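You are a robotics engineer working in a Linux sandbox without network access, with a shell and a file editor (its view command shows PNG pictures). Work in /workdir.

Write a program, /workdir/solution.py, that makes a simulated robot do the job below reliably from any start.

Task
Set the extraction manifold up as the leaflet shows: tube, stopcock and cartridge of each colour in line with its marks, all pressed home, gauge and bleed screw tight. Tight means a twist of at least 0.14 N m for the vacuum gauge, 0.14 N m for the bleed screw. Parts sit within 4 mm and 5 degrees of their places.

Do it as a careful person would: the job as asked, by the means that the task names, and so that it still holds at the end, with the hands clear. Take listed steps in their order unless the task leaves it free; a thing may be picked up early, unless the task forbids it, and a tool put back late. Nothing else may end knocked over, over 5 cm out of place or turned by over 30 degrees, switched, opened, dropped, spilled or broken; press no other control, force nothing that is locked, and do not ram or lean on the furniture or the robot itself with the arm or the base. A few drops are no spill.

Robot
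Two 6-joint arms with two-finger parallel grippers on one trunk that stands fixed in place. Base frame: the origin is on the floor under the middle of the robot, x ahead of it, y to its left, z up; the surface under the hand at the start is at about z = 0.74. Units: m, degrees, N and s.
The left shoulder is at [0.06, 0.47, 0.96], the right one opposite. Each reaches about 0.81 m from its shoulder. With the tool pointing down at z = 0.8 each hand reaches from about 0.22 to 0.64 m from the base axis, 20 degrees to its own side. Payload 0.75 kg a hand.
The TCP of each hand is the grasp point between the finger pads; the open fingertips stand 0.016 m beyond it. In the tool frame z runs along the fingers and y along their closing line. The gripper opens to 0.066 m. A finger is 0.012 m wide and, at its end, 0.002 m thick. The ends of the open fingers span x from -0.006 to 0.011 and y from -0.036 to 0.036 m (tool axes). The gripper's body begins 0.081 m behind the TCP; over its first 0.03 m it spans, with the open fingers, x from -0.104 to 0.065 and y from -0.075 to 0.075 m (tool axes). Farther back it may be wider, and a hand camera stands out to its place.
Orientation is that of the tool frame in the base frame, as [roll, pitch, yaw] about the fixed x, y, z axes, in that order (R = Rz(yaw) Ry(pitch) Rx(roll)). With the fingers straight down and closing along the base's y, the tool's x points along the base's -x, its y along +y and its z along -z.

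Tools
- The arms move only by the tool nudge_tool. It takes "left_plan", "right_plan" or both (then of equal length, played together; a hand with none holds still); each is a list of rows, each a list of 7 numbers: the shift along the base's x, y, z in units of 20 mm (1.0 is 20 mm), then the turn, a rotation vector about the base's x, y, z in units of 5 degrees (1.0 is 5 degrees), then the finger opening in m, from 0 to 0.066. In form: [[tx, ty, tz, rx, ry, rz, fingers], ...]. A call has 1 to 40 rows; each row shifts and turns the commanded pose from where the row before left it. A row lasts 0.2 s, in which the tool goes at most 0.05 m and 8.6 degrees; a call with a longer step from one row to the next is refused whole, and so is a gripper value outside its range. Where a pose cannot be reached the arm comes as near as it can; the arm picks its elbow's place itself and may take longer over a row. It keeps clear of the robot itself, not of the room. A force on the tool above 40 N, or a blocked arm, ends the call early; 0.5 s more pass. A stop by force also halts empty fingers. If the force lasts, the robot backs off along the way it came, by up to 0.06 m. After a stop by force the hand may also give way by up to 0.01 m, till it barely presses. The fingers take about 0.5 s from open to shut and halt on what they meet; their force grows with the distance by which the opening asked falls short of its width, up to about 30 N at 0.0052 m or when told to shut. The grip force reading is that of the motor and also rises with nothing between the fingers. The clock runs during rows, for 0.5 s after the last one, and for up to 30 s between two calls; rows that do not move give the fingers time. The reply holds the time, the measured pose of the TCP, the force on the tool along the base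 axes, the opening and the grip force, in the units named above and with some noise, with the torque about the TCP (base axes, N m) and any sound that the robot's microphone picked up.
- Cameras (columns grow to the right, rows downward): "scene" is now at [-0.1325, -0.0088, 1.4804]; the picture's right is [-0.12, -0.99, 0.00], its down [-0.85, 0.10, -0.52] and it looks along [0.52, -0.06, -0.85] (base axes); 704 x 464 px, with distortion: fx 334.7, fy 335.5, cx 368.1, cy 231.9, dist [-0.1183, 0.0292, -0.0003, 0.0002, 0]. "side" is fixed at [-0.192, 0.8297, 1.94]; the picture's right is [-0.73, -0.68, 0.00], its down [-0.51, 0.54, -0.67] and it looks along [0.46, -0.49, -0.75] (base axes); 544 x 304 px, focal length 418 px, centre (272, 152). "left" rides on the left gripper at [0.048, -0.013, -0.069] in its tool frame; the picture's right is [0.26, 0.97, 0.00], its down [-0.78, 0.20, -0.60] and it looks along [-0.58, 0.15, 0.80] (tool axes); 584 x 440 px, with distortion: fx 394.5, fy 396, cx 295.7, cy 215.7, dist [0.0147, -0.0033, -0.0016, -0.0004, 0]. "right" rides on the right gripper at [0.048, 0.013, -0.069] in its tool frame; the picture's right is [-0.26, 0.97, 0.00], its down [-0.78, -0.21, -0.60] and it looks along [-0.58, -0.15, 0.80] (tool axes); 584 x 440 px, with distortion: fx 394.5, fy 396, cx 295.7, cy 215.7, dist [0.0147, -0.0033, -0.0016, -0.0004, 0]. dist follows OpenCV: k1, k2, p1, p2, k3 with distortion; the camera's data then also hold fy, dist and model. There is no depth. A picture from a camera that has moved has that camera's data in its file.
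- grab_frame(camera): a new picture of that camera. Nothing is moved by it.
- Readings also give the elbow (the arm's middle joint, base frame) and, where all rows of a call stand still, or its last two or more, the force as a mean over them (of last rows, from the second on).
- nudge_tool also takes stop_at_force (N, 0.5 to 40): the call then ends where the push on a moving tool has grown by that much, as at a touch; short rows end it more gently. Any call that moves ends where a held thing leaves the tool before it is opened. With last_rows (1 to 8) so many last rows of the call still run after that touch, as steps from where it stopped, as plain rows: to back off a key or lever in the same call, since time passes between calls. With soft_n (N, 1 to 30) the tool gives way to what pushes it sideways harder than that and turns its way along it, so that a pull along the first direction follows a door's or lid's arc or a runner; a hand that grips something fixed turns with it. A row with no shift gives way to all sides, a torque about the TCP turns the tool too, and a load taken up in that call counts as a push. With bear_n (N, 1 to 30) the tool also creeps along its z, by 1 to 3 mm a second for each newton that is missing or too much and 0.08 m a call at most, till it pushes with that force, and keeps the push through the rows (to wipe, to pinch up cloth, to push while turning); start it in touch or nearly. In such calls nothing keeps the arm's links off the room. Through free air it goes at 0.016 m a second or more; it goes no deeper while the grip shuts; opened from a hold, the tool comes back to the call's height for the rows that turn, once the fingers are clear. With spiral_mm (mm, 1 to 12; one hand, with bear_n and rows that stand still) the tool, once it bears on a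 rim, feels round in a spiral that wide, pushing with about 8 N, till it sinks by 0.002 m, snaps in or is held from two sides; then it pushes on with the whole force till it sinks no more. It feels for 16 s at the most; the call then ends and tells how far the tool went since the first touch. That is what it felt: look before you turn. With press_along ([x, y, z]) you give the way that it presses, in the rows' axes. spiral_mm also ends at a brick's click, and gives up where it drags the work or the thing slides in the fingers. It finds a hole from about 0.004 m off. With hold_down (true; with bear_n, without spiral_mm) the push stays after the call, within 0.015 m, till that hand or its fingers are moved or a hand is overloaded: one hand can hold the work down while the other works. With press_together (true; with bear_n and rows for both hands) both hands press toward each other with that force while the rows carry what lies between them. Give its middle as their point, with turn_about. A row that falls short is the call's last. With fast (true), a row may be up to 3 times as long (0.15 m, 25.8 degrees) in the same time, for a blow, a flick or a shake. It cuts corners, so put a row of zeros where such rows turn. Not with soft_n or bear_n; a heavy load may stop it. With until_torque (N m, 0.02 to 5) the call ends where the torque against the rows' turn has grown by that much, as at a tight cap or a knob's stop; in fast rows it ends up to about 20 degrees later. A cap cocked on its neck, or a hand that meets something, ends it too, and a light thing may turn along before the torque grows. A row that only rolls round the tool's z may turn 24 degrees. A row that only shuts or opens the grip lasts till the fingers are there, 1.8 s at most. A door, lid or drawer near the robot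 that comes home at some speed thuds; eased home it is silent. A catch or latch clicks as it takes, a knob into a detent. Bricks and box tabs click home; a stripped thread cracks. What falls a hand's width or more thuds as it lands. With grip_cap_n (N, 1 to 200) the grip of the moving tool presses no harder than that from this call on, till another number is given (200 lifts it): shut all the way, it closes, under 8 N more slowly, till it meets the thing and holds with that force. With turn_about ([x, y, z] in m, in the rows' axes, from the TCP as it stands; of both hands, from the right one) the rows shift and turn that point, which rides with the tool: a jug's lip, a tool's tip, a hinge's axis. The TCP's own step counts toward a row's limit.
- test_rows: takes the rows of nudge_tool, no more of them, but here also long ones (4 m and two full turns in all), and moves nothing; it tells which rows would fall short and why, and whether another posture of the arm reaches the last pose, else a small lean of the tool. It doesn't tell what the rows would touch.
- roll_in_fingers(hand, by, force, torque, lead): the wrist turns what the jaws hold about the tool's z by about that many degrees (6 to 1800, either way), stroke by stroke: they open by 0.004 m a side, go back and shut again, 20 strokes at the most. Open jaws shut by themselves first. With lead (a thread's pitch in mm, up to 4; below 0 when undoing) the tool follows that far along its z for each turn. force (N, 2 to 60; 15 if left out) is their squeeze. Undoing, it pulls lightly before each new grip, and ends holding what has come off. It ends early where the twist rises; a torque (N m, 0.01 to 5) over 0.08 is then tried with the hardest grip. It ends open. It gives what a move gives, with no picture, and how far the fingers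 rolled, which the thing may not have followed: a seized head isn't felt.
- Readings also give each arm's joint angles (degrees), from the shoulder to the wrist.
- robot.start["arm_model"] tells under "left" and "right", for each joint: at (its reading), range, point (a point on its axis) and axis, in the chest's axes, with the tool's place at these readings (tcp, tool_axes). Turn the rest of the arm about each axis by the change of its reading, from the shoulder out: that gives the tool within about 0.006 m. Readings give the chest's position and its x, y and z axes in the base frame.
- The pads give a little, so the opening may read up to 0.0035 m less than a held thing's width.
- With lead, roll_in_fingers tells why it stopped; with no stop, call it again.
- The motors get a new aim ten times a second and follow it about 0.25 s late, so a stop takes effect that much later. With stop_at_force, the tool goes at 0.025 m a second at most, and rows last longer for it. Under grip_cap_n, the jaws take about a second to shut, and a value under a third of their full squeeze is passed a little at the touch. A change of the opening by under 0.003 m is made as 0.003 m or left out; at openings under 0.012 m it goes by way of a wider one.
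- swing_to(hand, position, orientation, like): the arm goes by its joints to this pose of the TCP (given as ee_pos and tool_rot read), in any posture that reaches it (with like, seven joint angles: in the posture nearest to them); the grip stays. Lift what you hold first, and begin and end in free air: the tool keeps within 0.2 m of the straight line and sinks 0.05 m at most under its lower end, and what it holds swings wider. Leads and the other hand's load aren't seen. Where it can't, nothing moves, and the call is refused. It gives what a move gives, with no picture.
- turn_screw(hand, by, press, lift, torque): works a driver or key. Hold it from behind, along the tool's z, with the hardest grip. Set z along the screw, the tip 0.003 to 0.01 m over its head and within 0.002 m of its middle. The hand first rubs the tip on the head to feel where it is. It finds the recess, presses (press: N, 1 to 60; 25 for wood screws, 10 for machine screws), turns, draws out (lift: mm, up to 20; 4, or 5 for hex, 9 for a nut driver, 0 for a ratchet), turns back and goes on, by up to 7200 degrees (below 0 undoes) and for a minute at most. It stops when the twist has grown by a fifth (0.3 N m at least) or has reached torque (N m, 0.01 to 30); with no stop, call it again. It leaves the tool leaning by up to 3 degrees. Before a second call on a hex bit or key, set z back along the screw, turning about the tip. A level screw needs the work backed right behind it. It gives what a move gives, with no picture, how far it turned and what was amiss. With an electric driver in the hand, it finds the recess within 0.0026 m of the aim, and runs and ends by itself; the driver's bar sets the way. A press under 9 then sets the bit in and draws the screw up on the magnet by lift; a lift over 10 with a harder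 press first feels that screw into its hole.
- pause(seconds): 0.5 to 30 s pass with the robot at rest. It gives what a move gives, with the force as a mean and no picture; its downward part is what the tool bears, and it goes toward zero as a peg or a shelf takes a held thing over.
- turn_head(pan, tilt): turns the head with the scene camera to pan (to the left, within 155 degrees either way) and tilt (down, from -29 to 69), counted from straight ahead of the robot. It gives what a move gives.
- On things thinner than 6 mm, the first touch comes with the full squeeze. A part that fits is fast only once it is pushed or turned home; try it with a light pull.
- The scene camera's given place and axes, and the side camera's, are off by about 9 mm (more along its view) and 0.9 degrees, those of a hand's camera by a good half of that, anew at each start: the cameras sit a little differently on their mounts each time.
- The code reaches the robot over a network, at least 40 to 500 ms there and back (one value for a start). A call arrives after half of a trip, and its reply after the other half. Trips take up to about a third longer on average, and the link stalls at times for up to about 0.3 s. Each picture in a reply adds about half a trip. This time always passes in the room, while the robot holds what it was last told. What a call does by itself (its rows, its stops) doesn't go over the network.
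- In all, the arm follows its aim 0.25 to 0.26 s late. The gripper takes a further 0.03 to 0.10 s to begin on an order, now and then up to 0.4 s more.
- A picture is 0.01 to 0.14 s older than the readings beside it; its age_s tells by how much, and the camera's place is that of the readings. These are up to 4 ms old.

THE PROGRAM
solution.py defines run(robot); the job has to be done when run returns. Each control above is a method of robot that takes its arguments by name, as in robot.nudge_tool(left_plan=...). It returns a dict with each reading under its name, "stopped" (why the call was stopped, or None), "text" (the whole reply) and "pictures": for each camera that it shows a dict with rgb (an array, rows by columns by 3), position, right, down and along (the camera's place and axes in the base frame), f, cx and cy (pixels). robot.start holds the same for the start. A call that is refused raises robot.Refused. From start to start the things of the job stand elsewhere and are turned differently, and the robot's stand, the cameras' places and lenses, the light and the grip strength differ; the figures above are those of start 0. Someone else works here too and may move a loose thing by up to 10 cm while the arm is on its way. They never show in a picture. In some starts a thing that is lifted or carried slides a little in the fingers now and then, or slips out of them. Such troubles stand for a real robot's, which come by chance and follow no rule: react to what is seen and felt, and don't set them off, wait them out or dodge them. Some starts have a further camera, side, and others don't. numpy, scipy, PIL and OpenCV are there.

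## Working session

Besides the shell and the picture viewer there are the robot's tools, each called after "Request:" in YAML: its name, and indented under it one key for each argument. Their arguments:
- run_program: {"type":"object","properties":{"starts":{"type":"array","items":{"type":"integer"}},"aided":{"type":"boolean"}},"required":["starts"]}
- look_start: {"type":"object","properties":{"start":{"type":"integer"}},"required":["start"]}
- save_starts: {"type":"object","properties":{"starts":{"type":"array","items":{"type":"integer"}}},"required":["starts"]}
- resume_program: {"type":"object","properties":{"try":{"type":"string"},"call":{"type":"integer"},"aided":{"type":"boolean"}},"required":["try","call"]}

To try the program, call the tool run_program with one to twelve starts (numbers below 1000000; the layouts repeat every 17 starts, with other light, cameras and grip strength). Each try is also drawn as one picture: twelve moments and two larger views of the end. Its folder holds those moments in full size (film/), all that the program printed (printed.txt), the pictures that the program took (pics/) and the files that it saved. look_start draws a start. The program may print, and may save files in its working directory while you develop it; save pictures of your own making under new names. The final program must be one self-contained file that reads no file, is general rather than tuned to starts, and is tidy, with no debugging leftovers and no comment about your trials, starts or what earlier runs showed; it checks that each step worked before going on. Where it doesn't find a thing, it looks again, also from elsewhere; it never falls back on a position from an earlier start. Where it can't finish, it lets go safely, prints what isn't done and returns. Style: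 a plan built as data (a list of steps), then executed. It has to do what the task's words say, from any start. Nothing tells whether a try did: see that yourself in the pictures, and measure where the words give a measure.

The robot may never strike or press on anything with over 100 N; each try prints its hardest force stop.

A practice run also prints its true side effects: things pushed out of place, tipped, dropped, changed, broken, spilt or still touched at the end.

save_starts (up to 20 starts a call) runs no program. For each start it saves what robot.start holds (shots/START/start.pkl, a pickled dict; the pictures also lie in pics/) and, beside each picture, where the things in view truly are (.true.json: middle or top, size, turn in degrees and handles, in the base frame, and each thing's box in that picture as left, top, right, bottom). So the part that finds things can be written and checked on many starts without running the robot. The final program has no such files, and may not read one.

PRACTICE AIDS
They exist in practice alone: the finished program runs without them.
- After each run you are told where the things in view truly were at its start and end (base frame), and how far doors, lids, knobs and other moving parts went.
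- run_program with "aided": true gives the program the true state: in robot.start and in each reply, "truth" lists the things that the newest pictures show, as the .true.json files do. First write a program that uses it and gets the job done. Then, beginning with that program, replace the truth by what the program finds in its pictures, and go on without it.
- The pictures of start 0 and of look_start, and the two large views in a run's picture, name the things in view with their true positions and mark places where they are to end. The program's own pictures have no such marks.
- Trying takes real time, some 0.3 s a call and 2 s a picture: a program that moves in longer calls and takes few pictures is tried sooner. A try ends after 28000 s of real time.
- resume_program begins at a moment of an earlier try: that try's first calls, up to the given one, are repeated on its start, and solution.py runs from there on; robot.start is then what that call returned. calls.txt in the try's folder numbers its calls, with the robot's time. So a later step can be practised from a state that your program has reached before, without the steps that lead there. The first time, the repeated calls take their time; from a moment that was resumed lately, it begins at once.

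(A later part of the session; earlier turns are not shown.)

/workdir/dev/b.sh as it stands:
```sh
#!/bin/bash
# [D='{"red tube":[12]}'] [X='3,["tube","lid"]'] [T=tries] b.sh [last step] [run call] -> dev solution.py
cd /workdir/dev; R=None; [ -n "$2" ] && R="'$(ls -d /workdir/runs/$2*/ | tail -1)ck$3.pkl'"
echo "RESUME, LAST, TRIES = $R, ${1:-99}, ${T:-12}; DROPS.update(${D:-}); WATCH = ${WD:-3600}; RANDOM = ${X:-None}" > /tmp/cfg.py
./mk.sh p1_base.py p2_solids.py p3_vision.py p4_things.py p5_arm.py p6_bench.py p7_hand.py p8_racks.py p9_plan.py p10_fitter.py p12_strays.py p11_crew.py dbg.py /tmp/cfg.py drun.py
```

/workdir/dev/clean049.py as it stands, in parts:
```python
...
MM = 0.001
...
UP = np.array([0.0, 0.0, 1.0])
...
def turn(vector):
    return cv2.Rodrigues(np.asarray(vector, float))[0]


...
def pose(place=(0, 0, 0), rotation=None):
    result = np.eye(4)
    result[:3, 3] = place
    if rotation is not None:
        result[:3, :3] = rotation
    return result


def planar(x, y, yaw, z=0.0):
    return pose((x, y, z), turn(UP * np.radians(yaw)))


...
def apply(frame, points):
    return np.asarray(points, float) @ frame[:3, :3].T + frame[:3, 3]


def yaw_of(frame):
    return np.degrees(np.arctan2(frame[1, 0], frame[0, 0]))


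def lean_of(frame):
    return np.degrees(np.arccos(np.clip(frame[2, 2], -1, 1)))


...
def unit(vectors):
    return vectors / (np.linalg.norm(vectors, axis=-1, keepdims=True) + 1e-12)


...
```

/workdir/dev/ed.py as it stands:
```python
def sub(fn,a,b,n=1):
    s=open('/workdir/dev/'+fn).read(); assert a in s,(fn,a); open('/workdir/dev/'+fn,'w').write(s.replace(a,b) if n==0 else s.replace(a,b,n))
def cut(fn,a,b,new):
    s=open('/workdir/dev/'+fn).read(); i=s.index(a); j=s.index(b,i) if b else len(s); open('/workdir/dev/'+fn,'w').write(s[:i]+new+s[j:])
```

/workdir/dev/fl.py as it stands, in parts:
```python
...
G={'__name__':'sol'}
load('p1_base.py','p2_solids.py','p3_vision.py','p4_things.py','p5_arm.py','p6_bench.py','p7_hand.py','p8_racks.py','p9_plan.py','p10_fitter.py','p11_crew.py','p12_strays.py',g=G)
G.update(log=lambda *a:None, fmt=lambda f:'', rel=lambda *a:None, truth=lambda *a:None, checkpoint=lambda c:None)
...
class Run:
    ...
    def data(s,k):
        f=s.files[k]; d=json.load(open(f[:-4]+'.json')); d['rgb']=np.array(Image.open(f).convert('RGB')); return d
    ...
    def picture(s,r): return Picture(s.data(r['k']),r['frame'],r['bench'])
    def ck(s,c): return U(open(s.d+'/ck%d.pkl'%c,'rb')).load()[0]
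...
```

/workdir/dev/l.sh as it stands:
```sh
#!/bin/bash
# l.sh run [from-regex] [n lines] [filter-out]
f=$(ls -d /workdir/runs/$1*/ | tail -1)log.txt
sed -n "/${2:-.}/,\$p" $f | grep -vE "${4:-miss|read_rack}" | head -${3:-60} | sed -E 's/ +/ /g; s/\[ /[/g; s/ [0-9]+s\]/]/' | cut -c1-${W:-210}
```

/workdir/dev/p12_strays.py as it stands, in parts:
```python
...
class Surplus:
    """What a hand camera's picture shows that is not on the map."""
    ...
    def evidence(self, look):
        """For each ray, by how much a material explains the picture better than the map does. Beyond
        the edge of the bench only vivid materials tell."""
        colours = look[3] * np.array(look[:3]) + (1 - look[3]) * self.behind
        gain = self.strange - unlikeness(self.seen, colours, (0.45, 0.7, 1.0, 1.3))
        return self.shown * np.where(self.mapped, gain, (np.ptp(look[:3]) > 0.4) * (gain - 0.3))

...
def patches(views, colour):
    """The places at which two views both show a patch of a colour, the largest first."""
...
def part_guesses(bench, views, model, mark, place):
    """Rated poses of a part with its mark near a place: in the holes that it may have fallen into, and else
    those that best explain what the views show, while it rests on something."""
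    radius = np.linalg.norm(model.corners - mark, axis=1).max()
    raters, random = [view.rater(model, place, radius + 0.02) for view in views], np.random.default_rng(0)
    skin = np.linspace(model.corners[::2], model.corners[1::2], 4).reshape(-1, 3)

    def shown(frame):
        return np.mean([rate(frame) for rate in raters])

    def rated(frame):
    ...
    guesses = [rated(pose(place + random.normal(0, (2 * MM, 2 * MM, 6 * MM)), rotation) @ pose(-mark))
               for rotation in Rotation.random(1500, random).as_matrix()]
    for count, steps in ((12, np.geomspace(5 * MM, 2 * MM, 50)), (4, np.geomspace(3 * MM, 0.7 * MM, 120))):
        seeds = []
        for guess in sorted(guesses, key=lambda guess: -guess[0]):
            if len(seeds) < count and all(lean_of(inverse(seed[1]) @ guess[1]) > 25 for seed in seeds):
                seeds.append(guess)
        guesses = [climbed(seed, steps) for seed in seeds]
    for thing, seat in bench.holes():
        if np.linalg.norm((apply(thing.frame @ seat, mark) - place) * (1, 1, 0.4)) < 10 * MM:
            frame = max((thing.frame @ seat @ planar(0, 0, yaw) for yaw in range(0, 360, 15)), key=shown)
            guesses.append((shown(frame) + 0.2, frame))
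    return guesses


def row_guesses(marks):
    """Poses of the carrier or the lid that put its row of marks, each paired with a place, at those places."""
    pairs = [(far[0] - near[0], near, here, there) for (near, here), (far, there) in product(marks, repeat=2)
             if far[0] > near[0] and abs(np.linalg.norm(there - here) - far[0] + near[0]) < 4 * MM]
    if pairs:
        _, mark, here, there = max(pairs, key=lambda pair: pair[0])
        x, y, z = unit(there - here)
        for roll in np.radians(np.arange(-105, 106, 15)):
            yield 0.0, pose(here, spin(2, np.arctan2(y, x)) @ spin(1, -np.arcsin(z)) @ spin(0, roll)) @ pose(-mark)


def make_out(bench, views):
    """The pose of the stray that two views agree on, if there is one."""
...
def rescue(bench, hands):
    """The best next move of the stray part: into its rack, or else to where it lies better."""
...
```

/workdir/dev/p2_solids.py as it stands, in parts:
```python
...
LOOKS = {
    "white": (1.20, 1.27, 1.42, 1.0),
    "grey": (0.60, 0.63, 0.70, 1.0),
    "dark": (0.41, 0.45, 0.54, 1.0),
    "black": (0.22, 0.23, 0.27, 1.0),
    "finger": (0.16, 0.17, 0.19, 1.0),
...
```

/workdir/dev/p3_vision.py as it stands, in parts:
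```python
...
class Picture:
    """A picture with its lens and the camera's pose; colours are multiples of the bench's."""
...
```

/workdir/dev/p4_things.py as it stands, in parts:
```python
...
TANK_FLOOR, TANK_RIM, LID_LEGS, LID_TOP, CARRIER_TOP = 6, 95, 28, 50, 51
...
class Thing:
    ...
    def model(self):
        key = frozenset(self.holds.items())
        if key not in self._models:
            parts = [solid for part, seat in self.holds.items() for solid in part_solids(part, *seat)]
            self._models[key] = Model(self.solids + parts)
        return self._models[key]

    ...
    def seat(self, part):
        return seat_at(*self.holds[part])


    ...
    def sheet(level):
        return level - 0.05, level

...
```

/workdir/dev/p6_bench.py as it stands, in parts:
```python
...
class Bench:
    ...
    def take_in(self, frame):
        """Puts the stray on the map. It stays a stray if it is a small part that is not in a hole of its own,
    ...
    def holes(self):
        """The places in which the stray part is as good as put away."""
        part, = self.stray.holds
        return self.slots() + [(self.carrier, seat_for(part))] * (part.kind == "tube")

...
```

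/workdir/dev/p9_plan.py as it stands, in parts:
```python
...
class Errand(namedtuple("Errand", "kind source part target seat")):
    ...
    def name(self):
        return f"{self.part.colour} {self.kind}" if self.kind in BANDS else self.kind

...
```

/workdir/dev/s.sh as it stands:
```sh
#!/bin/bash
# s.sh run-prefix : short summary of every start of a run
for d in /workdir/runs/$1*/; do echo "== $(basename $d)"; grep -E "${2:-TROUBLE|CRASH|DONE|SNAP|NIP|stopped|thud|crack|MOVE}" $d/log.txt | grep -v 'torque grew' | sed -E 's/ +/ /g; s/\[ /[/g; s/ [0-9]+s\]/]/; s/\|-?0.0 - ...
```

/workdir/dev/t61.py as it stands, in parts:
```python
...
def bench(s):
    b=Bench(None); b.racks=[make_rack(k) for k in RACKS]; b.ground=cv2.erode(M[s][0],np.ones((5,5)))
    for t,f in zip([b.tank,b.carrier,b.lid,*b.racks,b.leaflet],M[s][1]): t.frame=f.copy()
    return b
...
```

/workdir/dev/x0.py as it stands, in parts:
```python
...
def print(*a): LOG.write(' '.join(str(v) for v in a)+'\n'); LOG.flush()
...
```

```bash
cd /workdir/dev; for s in 73 79; do W=170 ./s.sh 052_start$s 'TROUBLE|CRASH|DONE|stopped|thud|crack|FOUND|RESCUE|SPOT|DROP|TRUE.*(yellow|red|blue).*[0-9]\] | AT ' | grep -v ' in ' | tail -16; done; W=130 ./l.sh 052_start73 'AT (6' 40 'miss|nudge|TRUE' | cut -c1-130 | head -34; cat > t95.py <<'E'
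from fl import *
L=Run(sys.argv[1]); c0,c1=int(sys.argv[2]),int(sys.argv[3]); ks=[]
for r in L.fits:
    if r['n']==-2 and c0<=r['call']<=c1: ks+=[k for k in r['ks'] if k not in ks]
print(ks); sheet([cv2.resize((255*(L.data(k)['rgb'][::-1,::-1]/255)**0.8).astype('uint8'),None,fx=0.8,fy=0.8) for k in ks[:6]],3)
E
python t95.py 052_start73 600 712
```

```text
== 052_start73
[0] DROPS {'carrier': [6], 'yellow cartridge': [8]}
[60] FORCED DROP
[60] AT (385.4 398.0 843.6|-119.7 126.5 9.9)
[60] TROUBLE Trouble the carrier has slipped out of the fingers @ send:1791<glide:929<_glide:2826<go:970<rise:1864<fetch:1903<fit:2602
[66] FOUND carrier (374.4 397.6 738.1|-0.8 -1.4 89.3) lean 2 centre [0.377 0.397 0.783]
[684] FORCED DROP
[684] AT (658.8 240.3 884.6|19.6 151.1 -4.9)
[684] TRUE yellow cartridge [0.648, 0.255, 0.793] -79.0 28 [0.754, 0.832]
[684] TROUBLE Trouble the yellow cartridge has slipped out of the fingers @ send:1791<glide:929<_glide:2826<go:970<travel:1388<sight:1832<insert:1962<deliver:2613<fit:260
[787] CRASH Hopeless('the yellow cartridge is nowhere on the bench') search:2687<retrieve:2694<recover:2730
== 052_start79
[0] DROPS {'blue stopcock': [25], 'lid': [11]}
[211] FORCED DROP
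[211] AT (293.1 -228.3 932.3|-116.9 126.3 9.7)
[211] TROUBLE Trouble the lid has slipped out of the fingers @ send:1791<glide:929<_glide:2826<go:970<travel:1388<put_in_tank:2640<deliver:2615<fit:2603
[216] FOUND lid (312.7 -261.2 741.1|-0.7 0.9 -88.8) lean 1 centre [0.306 -0.265 0.778]
[534] FORCED DROP
[534] AT (376.2 -90.4 935.5|-27.2 168.6 2.3)
[534] TRUE blue stopcock [0.282, 0.398, 0.006] 43.0 90 [-0.002, 0.013]
[534] TROUBLE Trouble the blue stopcock has slipped out of the fingers @ send:1791<glide:929<_glide:2826<go:970<travel:1388<sight:1832<insert:1962<deliver:2613<fit:2603
[684] CRASH Hopeless('the blue stopcock is nowhere on the bench') search:2687<retrieve:2694<recover:2730
[684] AT (658.8 240.3 884.6|19.6 151.1 -4.9)
[684] TROUBLE Trouble the yellow cartridge has slipped out of the fingers @ send:1791<glide:929<_glide:2826<go:970<travel:1388<sig
[684] CK 684 step 10
[687] fit p240 surplus<search<retrieve<recover s0.94 w0.84 d1.87 n86 ch [0.3 -0.9 -0.2] [0.1 0. -0.8]
[687] fit p240 surplus<search<retrieve<recover s0.00 w0.00 d11.49 n0 ch [0. 0. 0.] [0. 0. 0.]
[689] fit p241 surplus<search<retrieve<recover s0.96 w0.96 d0.96 n195 ch [-1. -0.2 0.1] [0.2 0.2 -0.1]
[689] fit p241 surplus<search<retrieve<recover s0.00 w0.00 d11.49 n0 ch [0. 0. 0.] [0. 0. 0.]
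[691] fit p242 surplus<search<retrieve<recover s0.90 w0.64 d1.89 n85 ch [1.5 0.1 -0.1] [0. 0. -0.1]
[691] fit p242 surplus<search<retrieve<recover s0.94 w0.94 d2.23 n72 ch [1.7 -0.6 -0.3] [0. 0. -0.2]
[691] GUESS 0.15 [0.54 0.47] (645.8 205.0 776.0|6.8 97.2 150.0) lean 66 low 33.6
[691] GUESS 0.15 [0.51 0.42] (670.2 295.3 781.0|68.4 46.1 -102.8) lean 70 low 37.7
[691] GUESS 0.12 [0.47 0.29] (632.1 201.6 792.6|-94.9 -46.6 -73.8) lean 95 low 35.9
[691] GUESS 0.12 [0.45 0.31] (648.4 304.1 816.5|78.1 99.1 -56.5) lean 117 low 34.1
[693] fit p243 surplus<search<retrieve<recover s0.77 w0.50 d2.63 n56 ch [0.5 0.5 0.3] [0. -0. 0.]
[693] GUESS 0.13 [0.16 0.33] (662.9 217.8 769.1|-41.1 30.1 128.5) lean 40 low 27.9
[693] GUESS 0.12 [0.49 0.41] (679.5 254.8 769.3|18.8 -38.7 -45.0) lean 42 low 28.0
[693] GUESS 0.12 [0.41 0.29] (647.2 205.3 780.2|-64.1 -25.0 -42.7) lean 67 low 37.5
[693] GUESS 0.14 [0.15 0.5 ] (660.9 184.7 786.5|-88.5 -2.8 9.9) lean 88 low 38.5
[693] GUESS 0.20 [0.3 0.39] (668.7 298.8 779.1|-3.1 -91.9 121.7) lean 72 low 35.5
[693] GUESS 0.17 [0.54 0.46] (678.7 232.7 771.7|-54.5 -10.7 91.5) lean 49 low 30.2
[693] GUESS 0.16 [0.5 0.35] (646.9 203.4 778.6|-63.4 22.8 31.4) lean 66 low 36.1
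[693] GUESS 0.13 [0.38 0.35] (636.5 200.3 818.3|-22.6 130.6 74.1) lean 116 low 37.3
[695] fit p244 surplus<search<retrieve<recover s0.89 w0.79 d1.80 n127 ch [-2.3 -0.9 -0.3] [0.1 0. -0.1]
[697] fit p245 surplus<search<retrieve<recover s0.96 w0.94 d1.01 n209 ch [0.3 1.3 0.2] [0.3 -0.1 0.1]
[697] fit p245 surplus<search<retrieve<recover s0.90 w0.90 d2.37 n46 ch [-0.8 1.7 0.4] [-0. -0. -0.3]
[697] GUESS 0.10 [0.37 0.19] (689.5 246.7 769.0|-23.4 -49.9 49.8) lean 53 low 27.4
[697] GUESS 0.09 [0.2 0.33] (652.3 197.3 775.7|-61.9 31.6 45.5) lean 67 low 33.0
[697] GUESS 0.08 [0.32 0.34] (672.1 294.6 780.9|71.2 -15.0 -20.0) lean 72 low 37.0
[697] GUESS 0.08 [0.38 0.26] (685.1 212.4 779.5|-54.7 -47.4 13.3) lean 72 low 35.7
[697] GUESS 0.06 [0.47 0.35] (649.0 202.0 771.3|-50.1 51.2 74.5) lean 66 low 28.9
[697] GUESS 0.04 [0.36 0.2 ] (691.8 219.7 769.9|-88.4 20.7 129.9) lean 69 low 26.9
[697] GUESS 0.04 [0.29 0.39] (694.5 253.3 767.7|-40.1 -50.0 87.1) lean 57 low 26.1
[697] GUESS 0.04 [0.21 0.28] (631.8 214.6 765.3|-53.3 -3.5 -63.2) lean 51 low 23.8
[699] fit p246 surplus<search<retrieve<recover s0.93 w0.90 d1.03 n192 ch [-0.5 -0.9 -0.2] [0.2 0.1 0.1]
[238, 239, 240, 241, 242, 243, 244, 245, 246, 247, 248, 249, 250]
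```

View /tmp/a.png

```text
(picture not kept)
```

```bash
cd /workdir/dev; cat > /tmp/e.py <<'E'
from ed import *
cut('p12_strays.py','''    for thing, seat in bench.holes():
        if np.linalg.norm((apply''','''def row_guesses''','''    for thing, seat in bench.holes():
        upright = thing.frame @ seat
        mouth = apply(upright, UP * (mouth_of(thing) - seat[2, 3]))
        if np.linalg.norm((apply(upright, mark) - place) * (1, 1, 0.4)) < 10 * MM:
            frame, bonus = upright, 0.2
        elif np.linalg.norm(place - mouth) < mark[2] and unit(place - mouth)[2] > 0.6:
            frame, bonus = pose(place, turn(np.cross(UP, unit(place - mouth)))) @ pose(-mark), 0.0
        else:
            continue
        frame = max((frame @ planar(0, 0, yaw) for yaw in range(0, 360, 15)), key=shown)
        guesses.append((shown(frame) + bonus, frame))
    return guesses


''')
sub('p12_strays.py','mouth_of(thing) - seat[2, 3]','(CARRIER_TOP if thing is bench.carrier else thing.size[2]) * MM - seat[2, 3]')
E
PYTHONPATH=.:$PYTHONPATH python /tmp/e.py; cat > t96.py <<'E'
from fl import *
G['log']=lambda *a:print(*a); G['fmt']=lambda f:str((f[:3,3]*1e3).round())
L=Run(sys.argv[1]); c=L.ck(int(sys.argv[2])); b=c.bench
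for t in b.things: t._models={}
b.stray._models={}; G['Model'].marks=np.zeros((0,3))
for r in L.fits:
    if r['n']==-2 and int(sys.argv[2])<=r['call']<=int(sys.argv[3]):
        vs=[Surplus(Picture(L.data(k),f,r['bench']),s,b) for k,f,s in zip(r['ks'],r['frames'],r['scenes'])]
        G['log']=lambda *a: print('   ',*a) if float(a[0].split()[1])>0.2 else None
        f=make_out(b,vs); print(r['call'],r['ks'],None if f is None else (apply(f,b.stray.model.corners.mean(0)).round(3),round(lean_of(f))))
        if f is not None: found=f
b.take_in(found); ch=rescue(b,c.hands); print(ch.cost,ch.hand.side,ch.errand.target and ch.errand.target.name,180-lean_of(ch.grip))
E
python t96.py 052_start73 684 699
```

```text
689 [238, 239] None
691 [239, 240] None
691 [238, 240] None
693 [240, 241] None
    GUESS 0.21 [0.59 0.2 ] [654. 221. 770.] lean 38 low 28.7
693 [239, 241] None
693 [238, 241] None
695 [241, 242] None
695 [240, 242] None
695 [239, 242] None
697 [242, 243] None
697 [241, 243] None
697 [240, 243] None
699 [243, 244] None
699 [242, 244] None
699 [241, 244] NoneTraceback (most recent call last):
  File "/workdir/dev/t96.py", line 12, in <module>
    b.take_in(found); ch=rescue(b,c.hands); print(ch.cost,ch.hand.side,ch.errand.target and ch.errand.target.name,180-lean_of(ch.grip))
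              ^^^^^
NameError: name 'found' is not defined. Did you mean: 'sound'?
```

```bash
cd /workdir/dev; cat > t97.py <<'E'
from fl import *
L=Run('052_start73'); c=L.ck(684); b=c.bench
for t in b.things+[b.stray]: t._models={}
print([(t.name,(t.frame[:3,3]*1e3).round(),round(yaw_of(t.frame))) for t in b.things if t.name[:4] in('leaf','cart')])
ims=[]
for r in L.fits:
    if r['n']==-2 and r['ks'] in ([239,240],[241,243]):
        vs=[Surplus(Picture(L.data(k),f,r['bench']),s,b) for k,f,s in zip(r['ks'],r['frames'],r['scenes'])]
        print(patches(vs,'yellow'),[(t.frame@s)[:3,3].round(3) for t,s in b.holes()])
        for v in vs:
            im=(np.clip(v.picture.colours[1::3,1::3]*150,0,255)).astype('uint8'); im[~v.shown]//=3; e=v.evidence(LOOKS['yellow']); im[e>0.3]=(255,0,255)
            ims.append(cv2.resize(im[::-1,::-1],None,fx=2,fy=2,interpolation=0))
sheet(ims,4)
E
python t97.py
```

```text
[('cartridge rack', array([660., 315., 740.]), -90), ('leaflet', array([814., 119., 740.]), -96)]
[array([0.649, 0.253, 0.8  ])] [array([0.659, 0.389, 0.744]), array([0.66 , 0.315, 0.744]), array([0.66 , 0.278, 0.744]), array([0.661, 0.241, 0.744])]
[array([0.646, 0.253, 0.802])] [array([0.659, 0.389, 0.744]), array([0.66 , 0.315, 0.744]), array([0.66 , 0.278, 0.744]), array([0.661, 0.241, 0.744])]
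```

View /tmp/a.png

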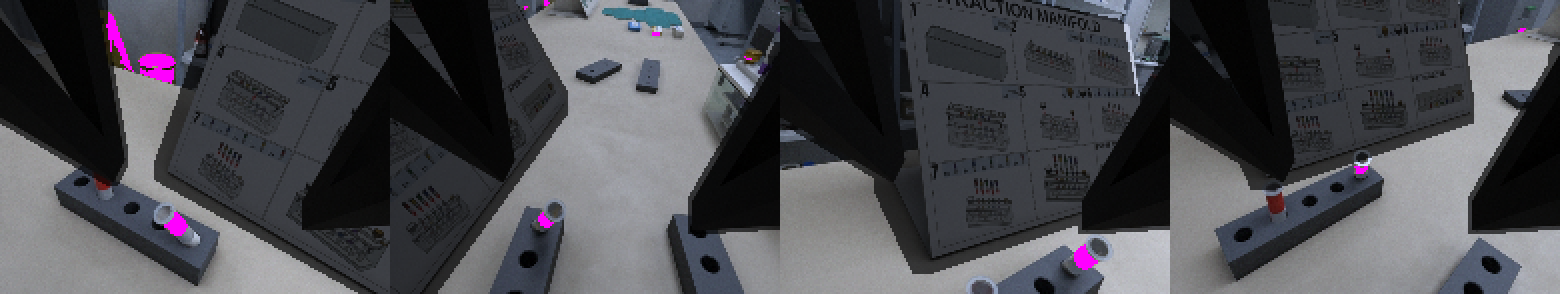

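```bash
cd /workdir/dev; sed -i "s/if float(a\[0\].split()\[1\])>0.2 else None/if abs(eval(a[2].replace('.',',').replace(' ',''))[1]-240)<12 else None/" t96.py; python t96.py 052_start73 684 697 2>&1 | tail -32
```

```text
689 [238, 239] None
    GUESS 0.08 [0.68 0.18] [667. 235. 752.] lean 30 low 11.2
691 [239, 240] None
691 [238, 240] None
    GUESS 0.12 [0.41 0.34] [680. 251. 771.] lean 44 low 29.3
    GUESS 0.02 [0.61 0.65] [663. 234. 762.] lean 30 low 21.0
693 [240, 241] None
    GUESS 0.16 [0.51 0.44] [680. 236. 771.] lean 48 low 29.4
    GUESS 0.11 [0.43 0.73] [665. 235. 757.] lean 26 low 16.1
693 [239, 241] None
693 [238, 241] None
695 [241, 242] None
695 [240, 242] None
695 [239, 242] None
697 [242, 243] None
    GUESS 0.10 [0.31 0.38] [682. 247. 770.] lean 46 low 28.8
    GUESS 0.02 [0.55 0.1 ] [669. 233. 751.] lean 30 low 10.3
697 [241, 243] None
    GUESS 0.04 [0.34 0.29] [704. 229. 770.] lean 71 low 26.1
    GUESS -0.01 [0.3  0.22] [673. 231. 745.] lean 30 low 3.5
697 [240, 243] None
Traceback (most recent call last):
  File "/workdir/dev/t96.py", line 12, in <module>
    b.take_in(found); ch=rescue(b,c.hands); print(ch.cost,ch.hand.side,ch.errand.target and ch.errand.target.name,180-lean_of(ch.grip))
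              ^^^^^
NameError: name 'found' is not defined. Did you mean: 'sound'?
```

```bash
cd /workdir/dev; cat > /tmp/e.py <<'E'
from ed import *
cut('p12_strays.py','''    for thing, seat in bench.holes():
        upright''','''def row_guesses''','''    for thing, seat in bench.holes():
        frame, mouth = thing.frame @ seat, CARRIER_TOP if thing is bench.carrier else thing.size[2]
        axis = place - apply(frame, UP * (mouth * MM - seat[2, 3]))
        if np.linalg.norm((apply(frame, mark) - place) * (1, 1, 0.4)) > 10 * MM:
            if np.linalg.norm(axis) > mark[2] or unit(axis)[2] < 0.6:
                continue
            frame = pose(place, turn(np.cross(UP, unit(axis)))) @ pose(-mark)
        frame = max((frame @ planar(0, 0, yaw) for yaw in range(0, 360, 15)), key=shown)
        guesses.append((shown(frame) + 0.2, frame))
    return guesses


''')
sub('p12_strays.py','''near a place: in the holes that it may have fallen into, and else
    those that best explain what the views show, while it rests on something."""''','''near a place: upright or leaning in the holes that it may have fallen
    into, and those that best explain what the views show, while it rests on something."""''')
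E
PYTHONPATH=.:$PYTHONPATH python /tmp/e.py; python t96.py 052_start73 684 693 2>&1 | tail -12; WD=5400 ./b.sh; python -m py_compile ../solution.py
```

```text
689 [238, 239] None
    GUESS 0.28 [0.68 0.18] [667. 235. 752.] lean 30 low 11.2
691 [239, 240] None
691 [238, 240] None
    GUESS 0.12 [0.41 0.34] [680. 251. 771.] lean 44 low 29.3
    GUESS 0.22 [0.61 0.65] [663. 234. 762.] lean 30 low 21.0
693 [240, 241] (array([0.649, 0.249, 0.798]), 30)
    GUESS 0.16 [0.51 0.44] [680. 236. 771.] lean 48 low 29.4
    GUESS 0.31 [0.43 0.73] [665. 235. 757.] lean 26 low 16.1
693 [239, 241] (array([0.651, 0.246, 0.794]), 26)
693 [238, 241] None
0.3193665554325543 left cartridge rack 11.69833648515484
```

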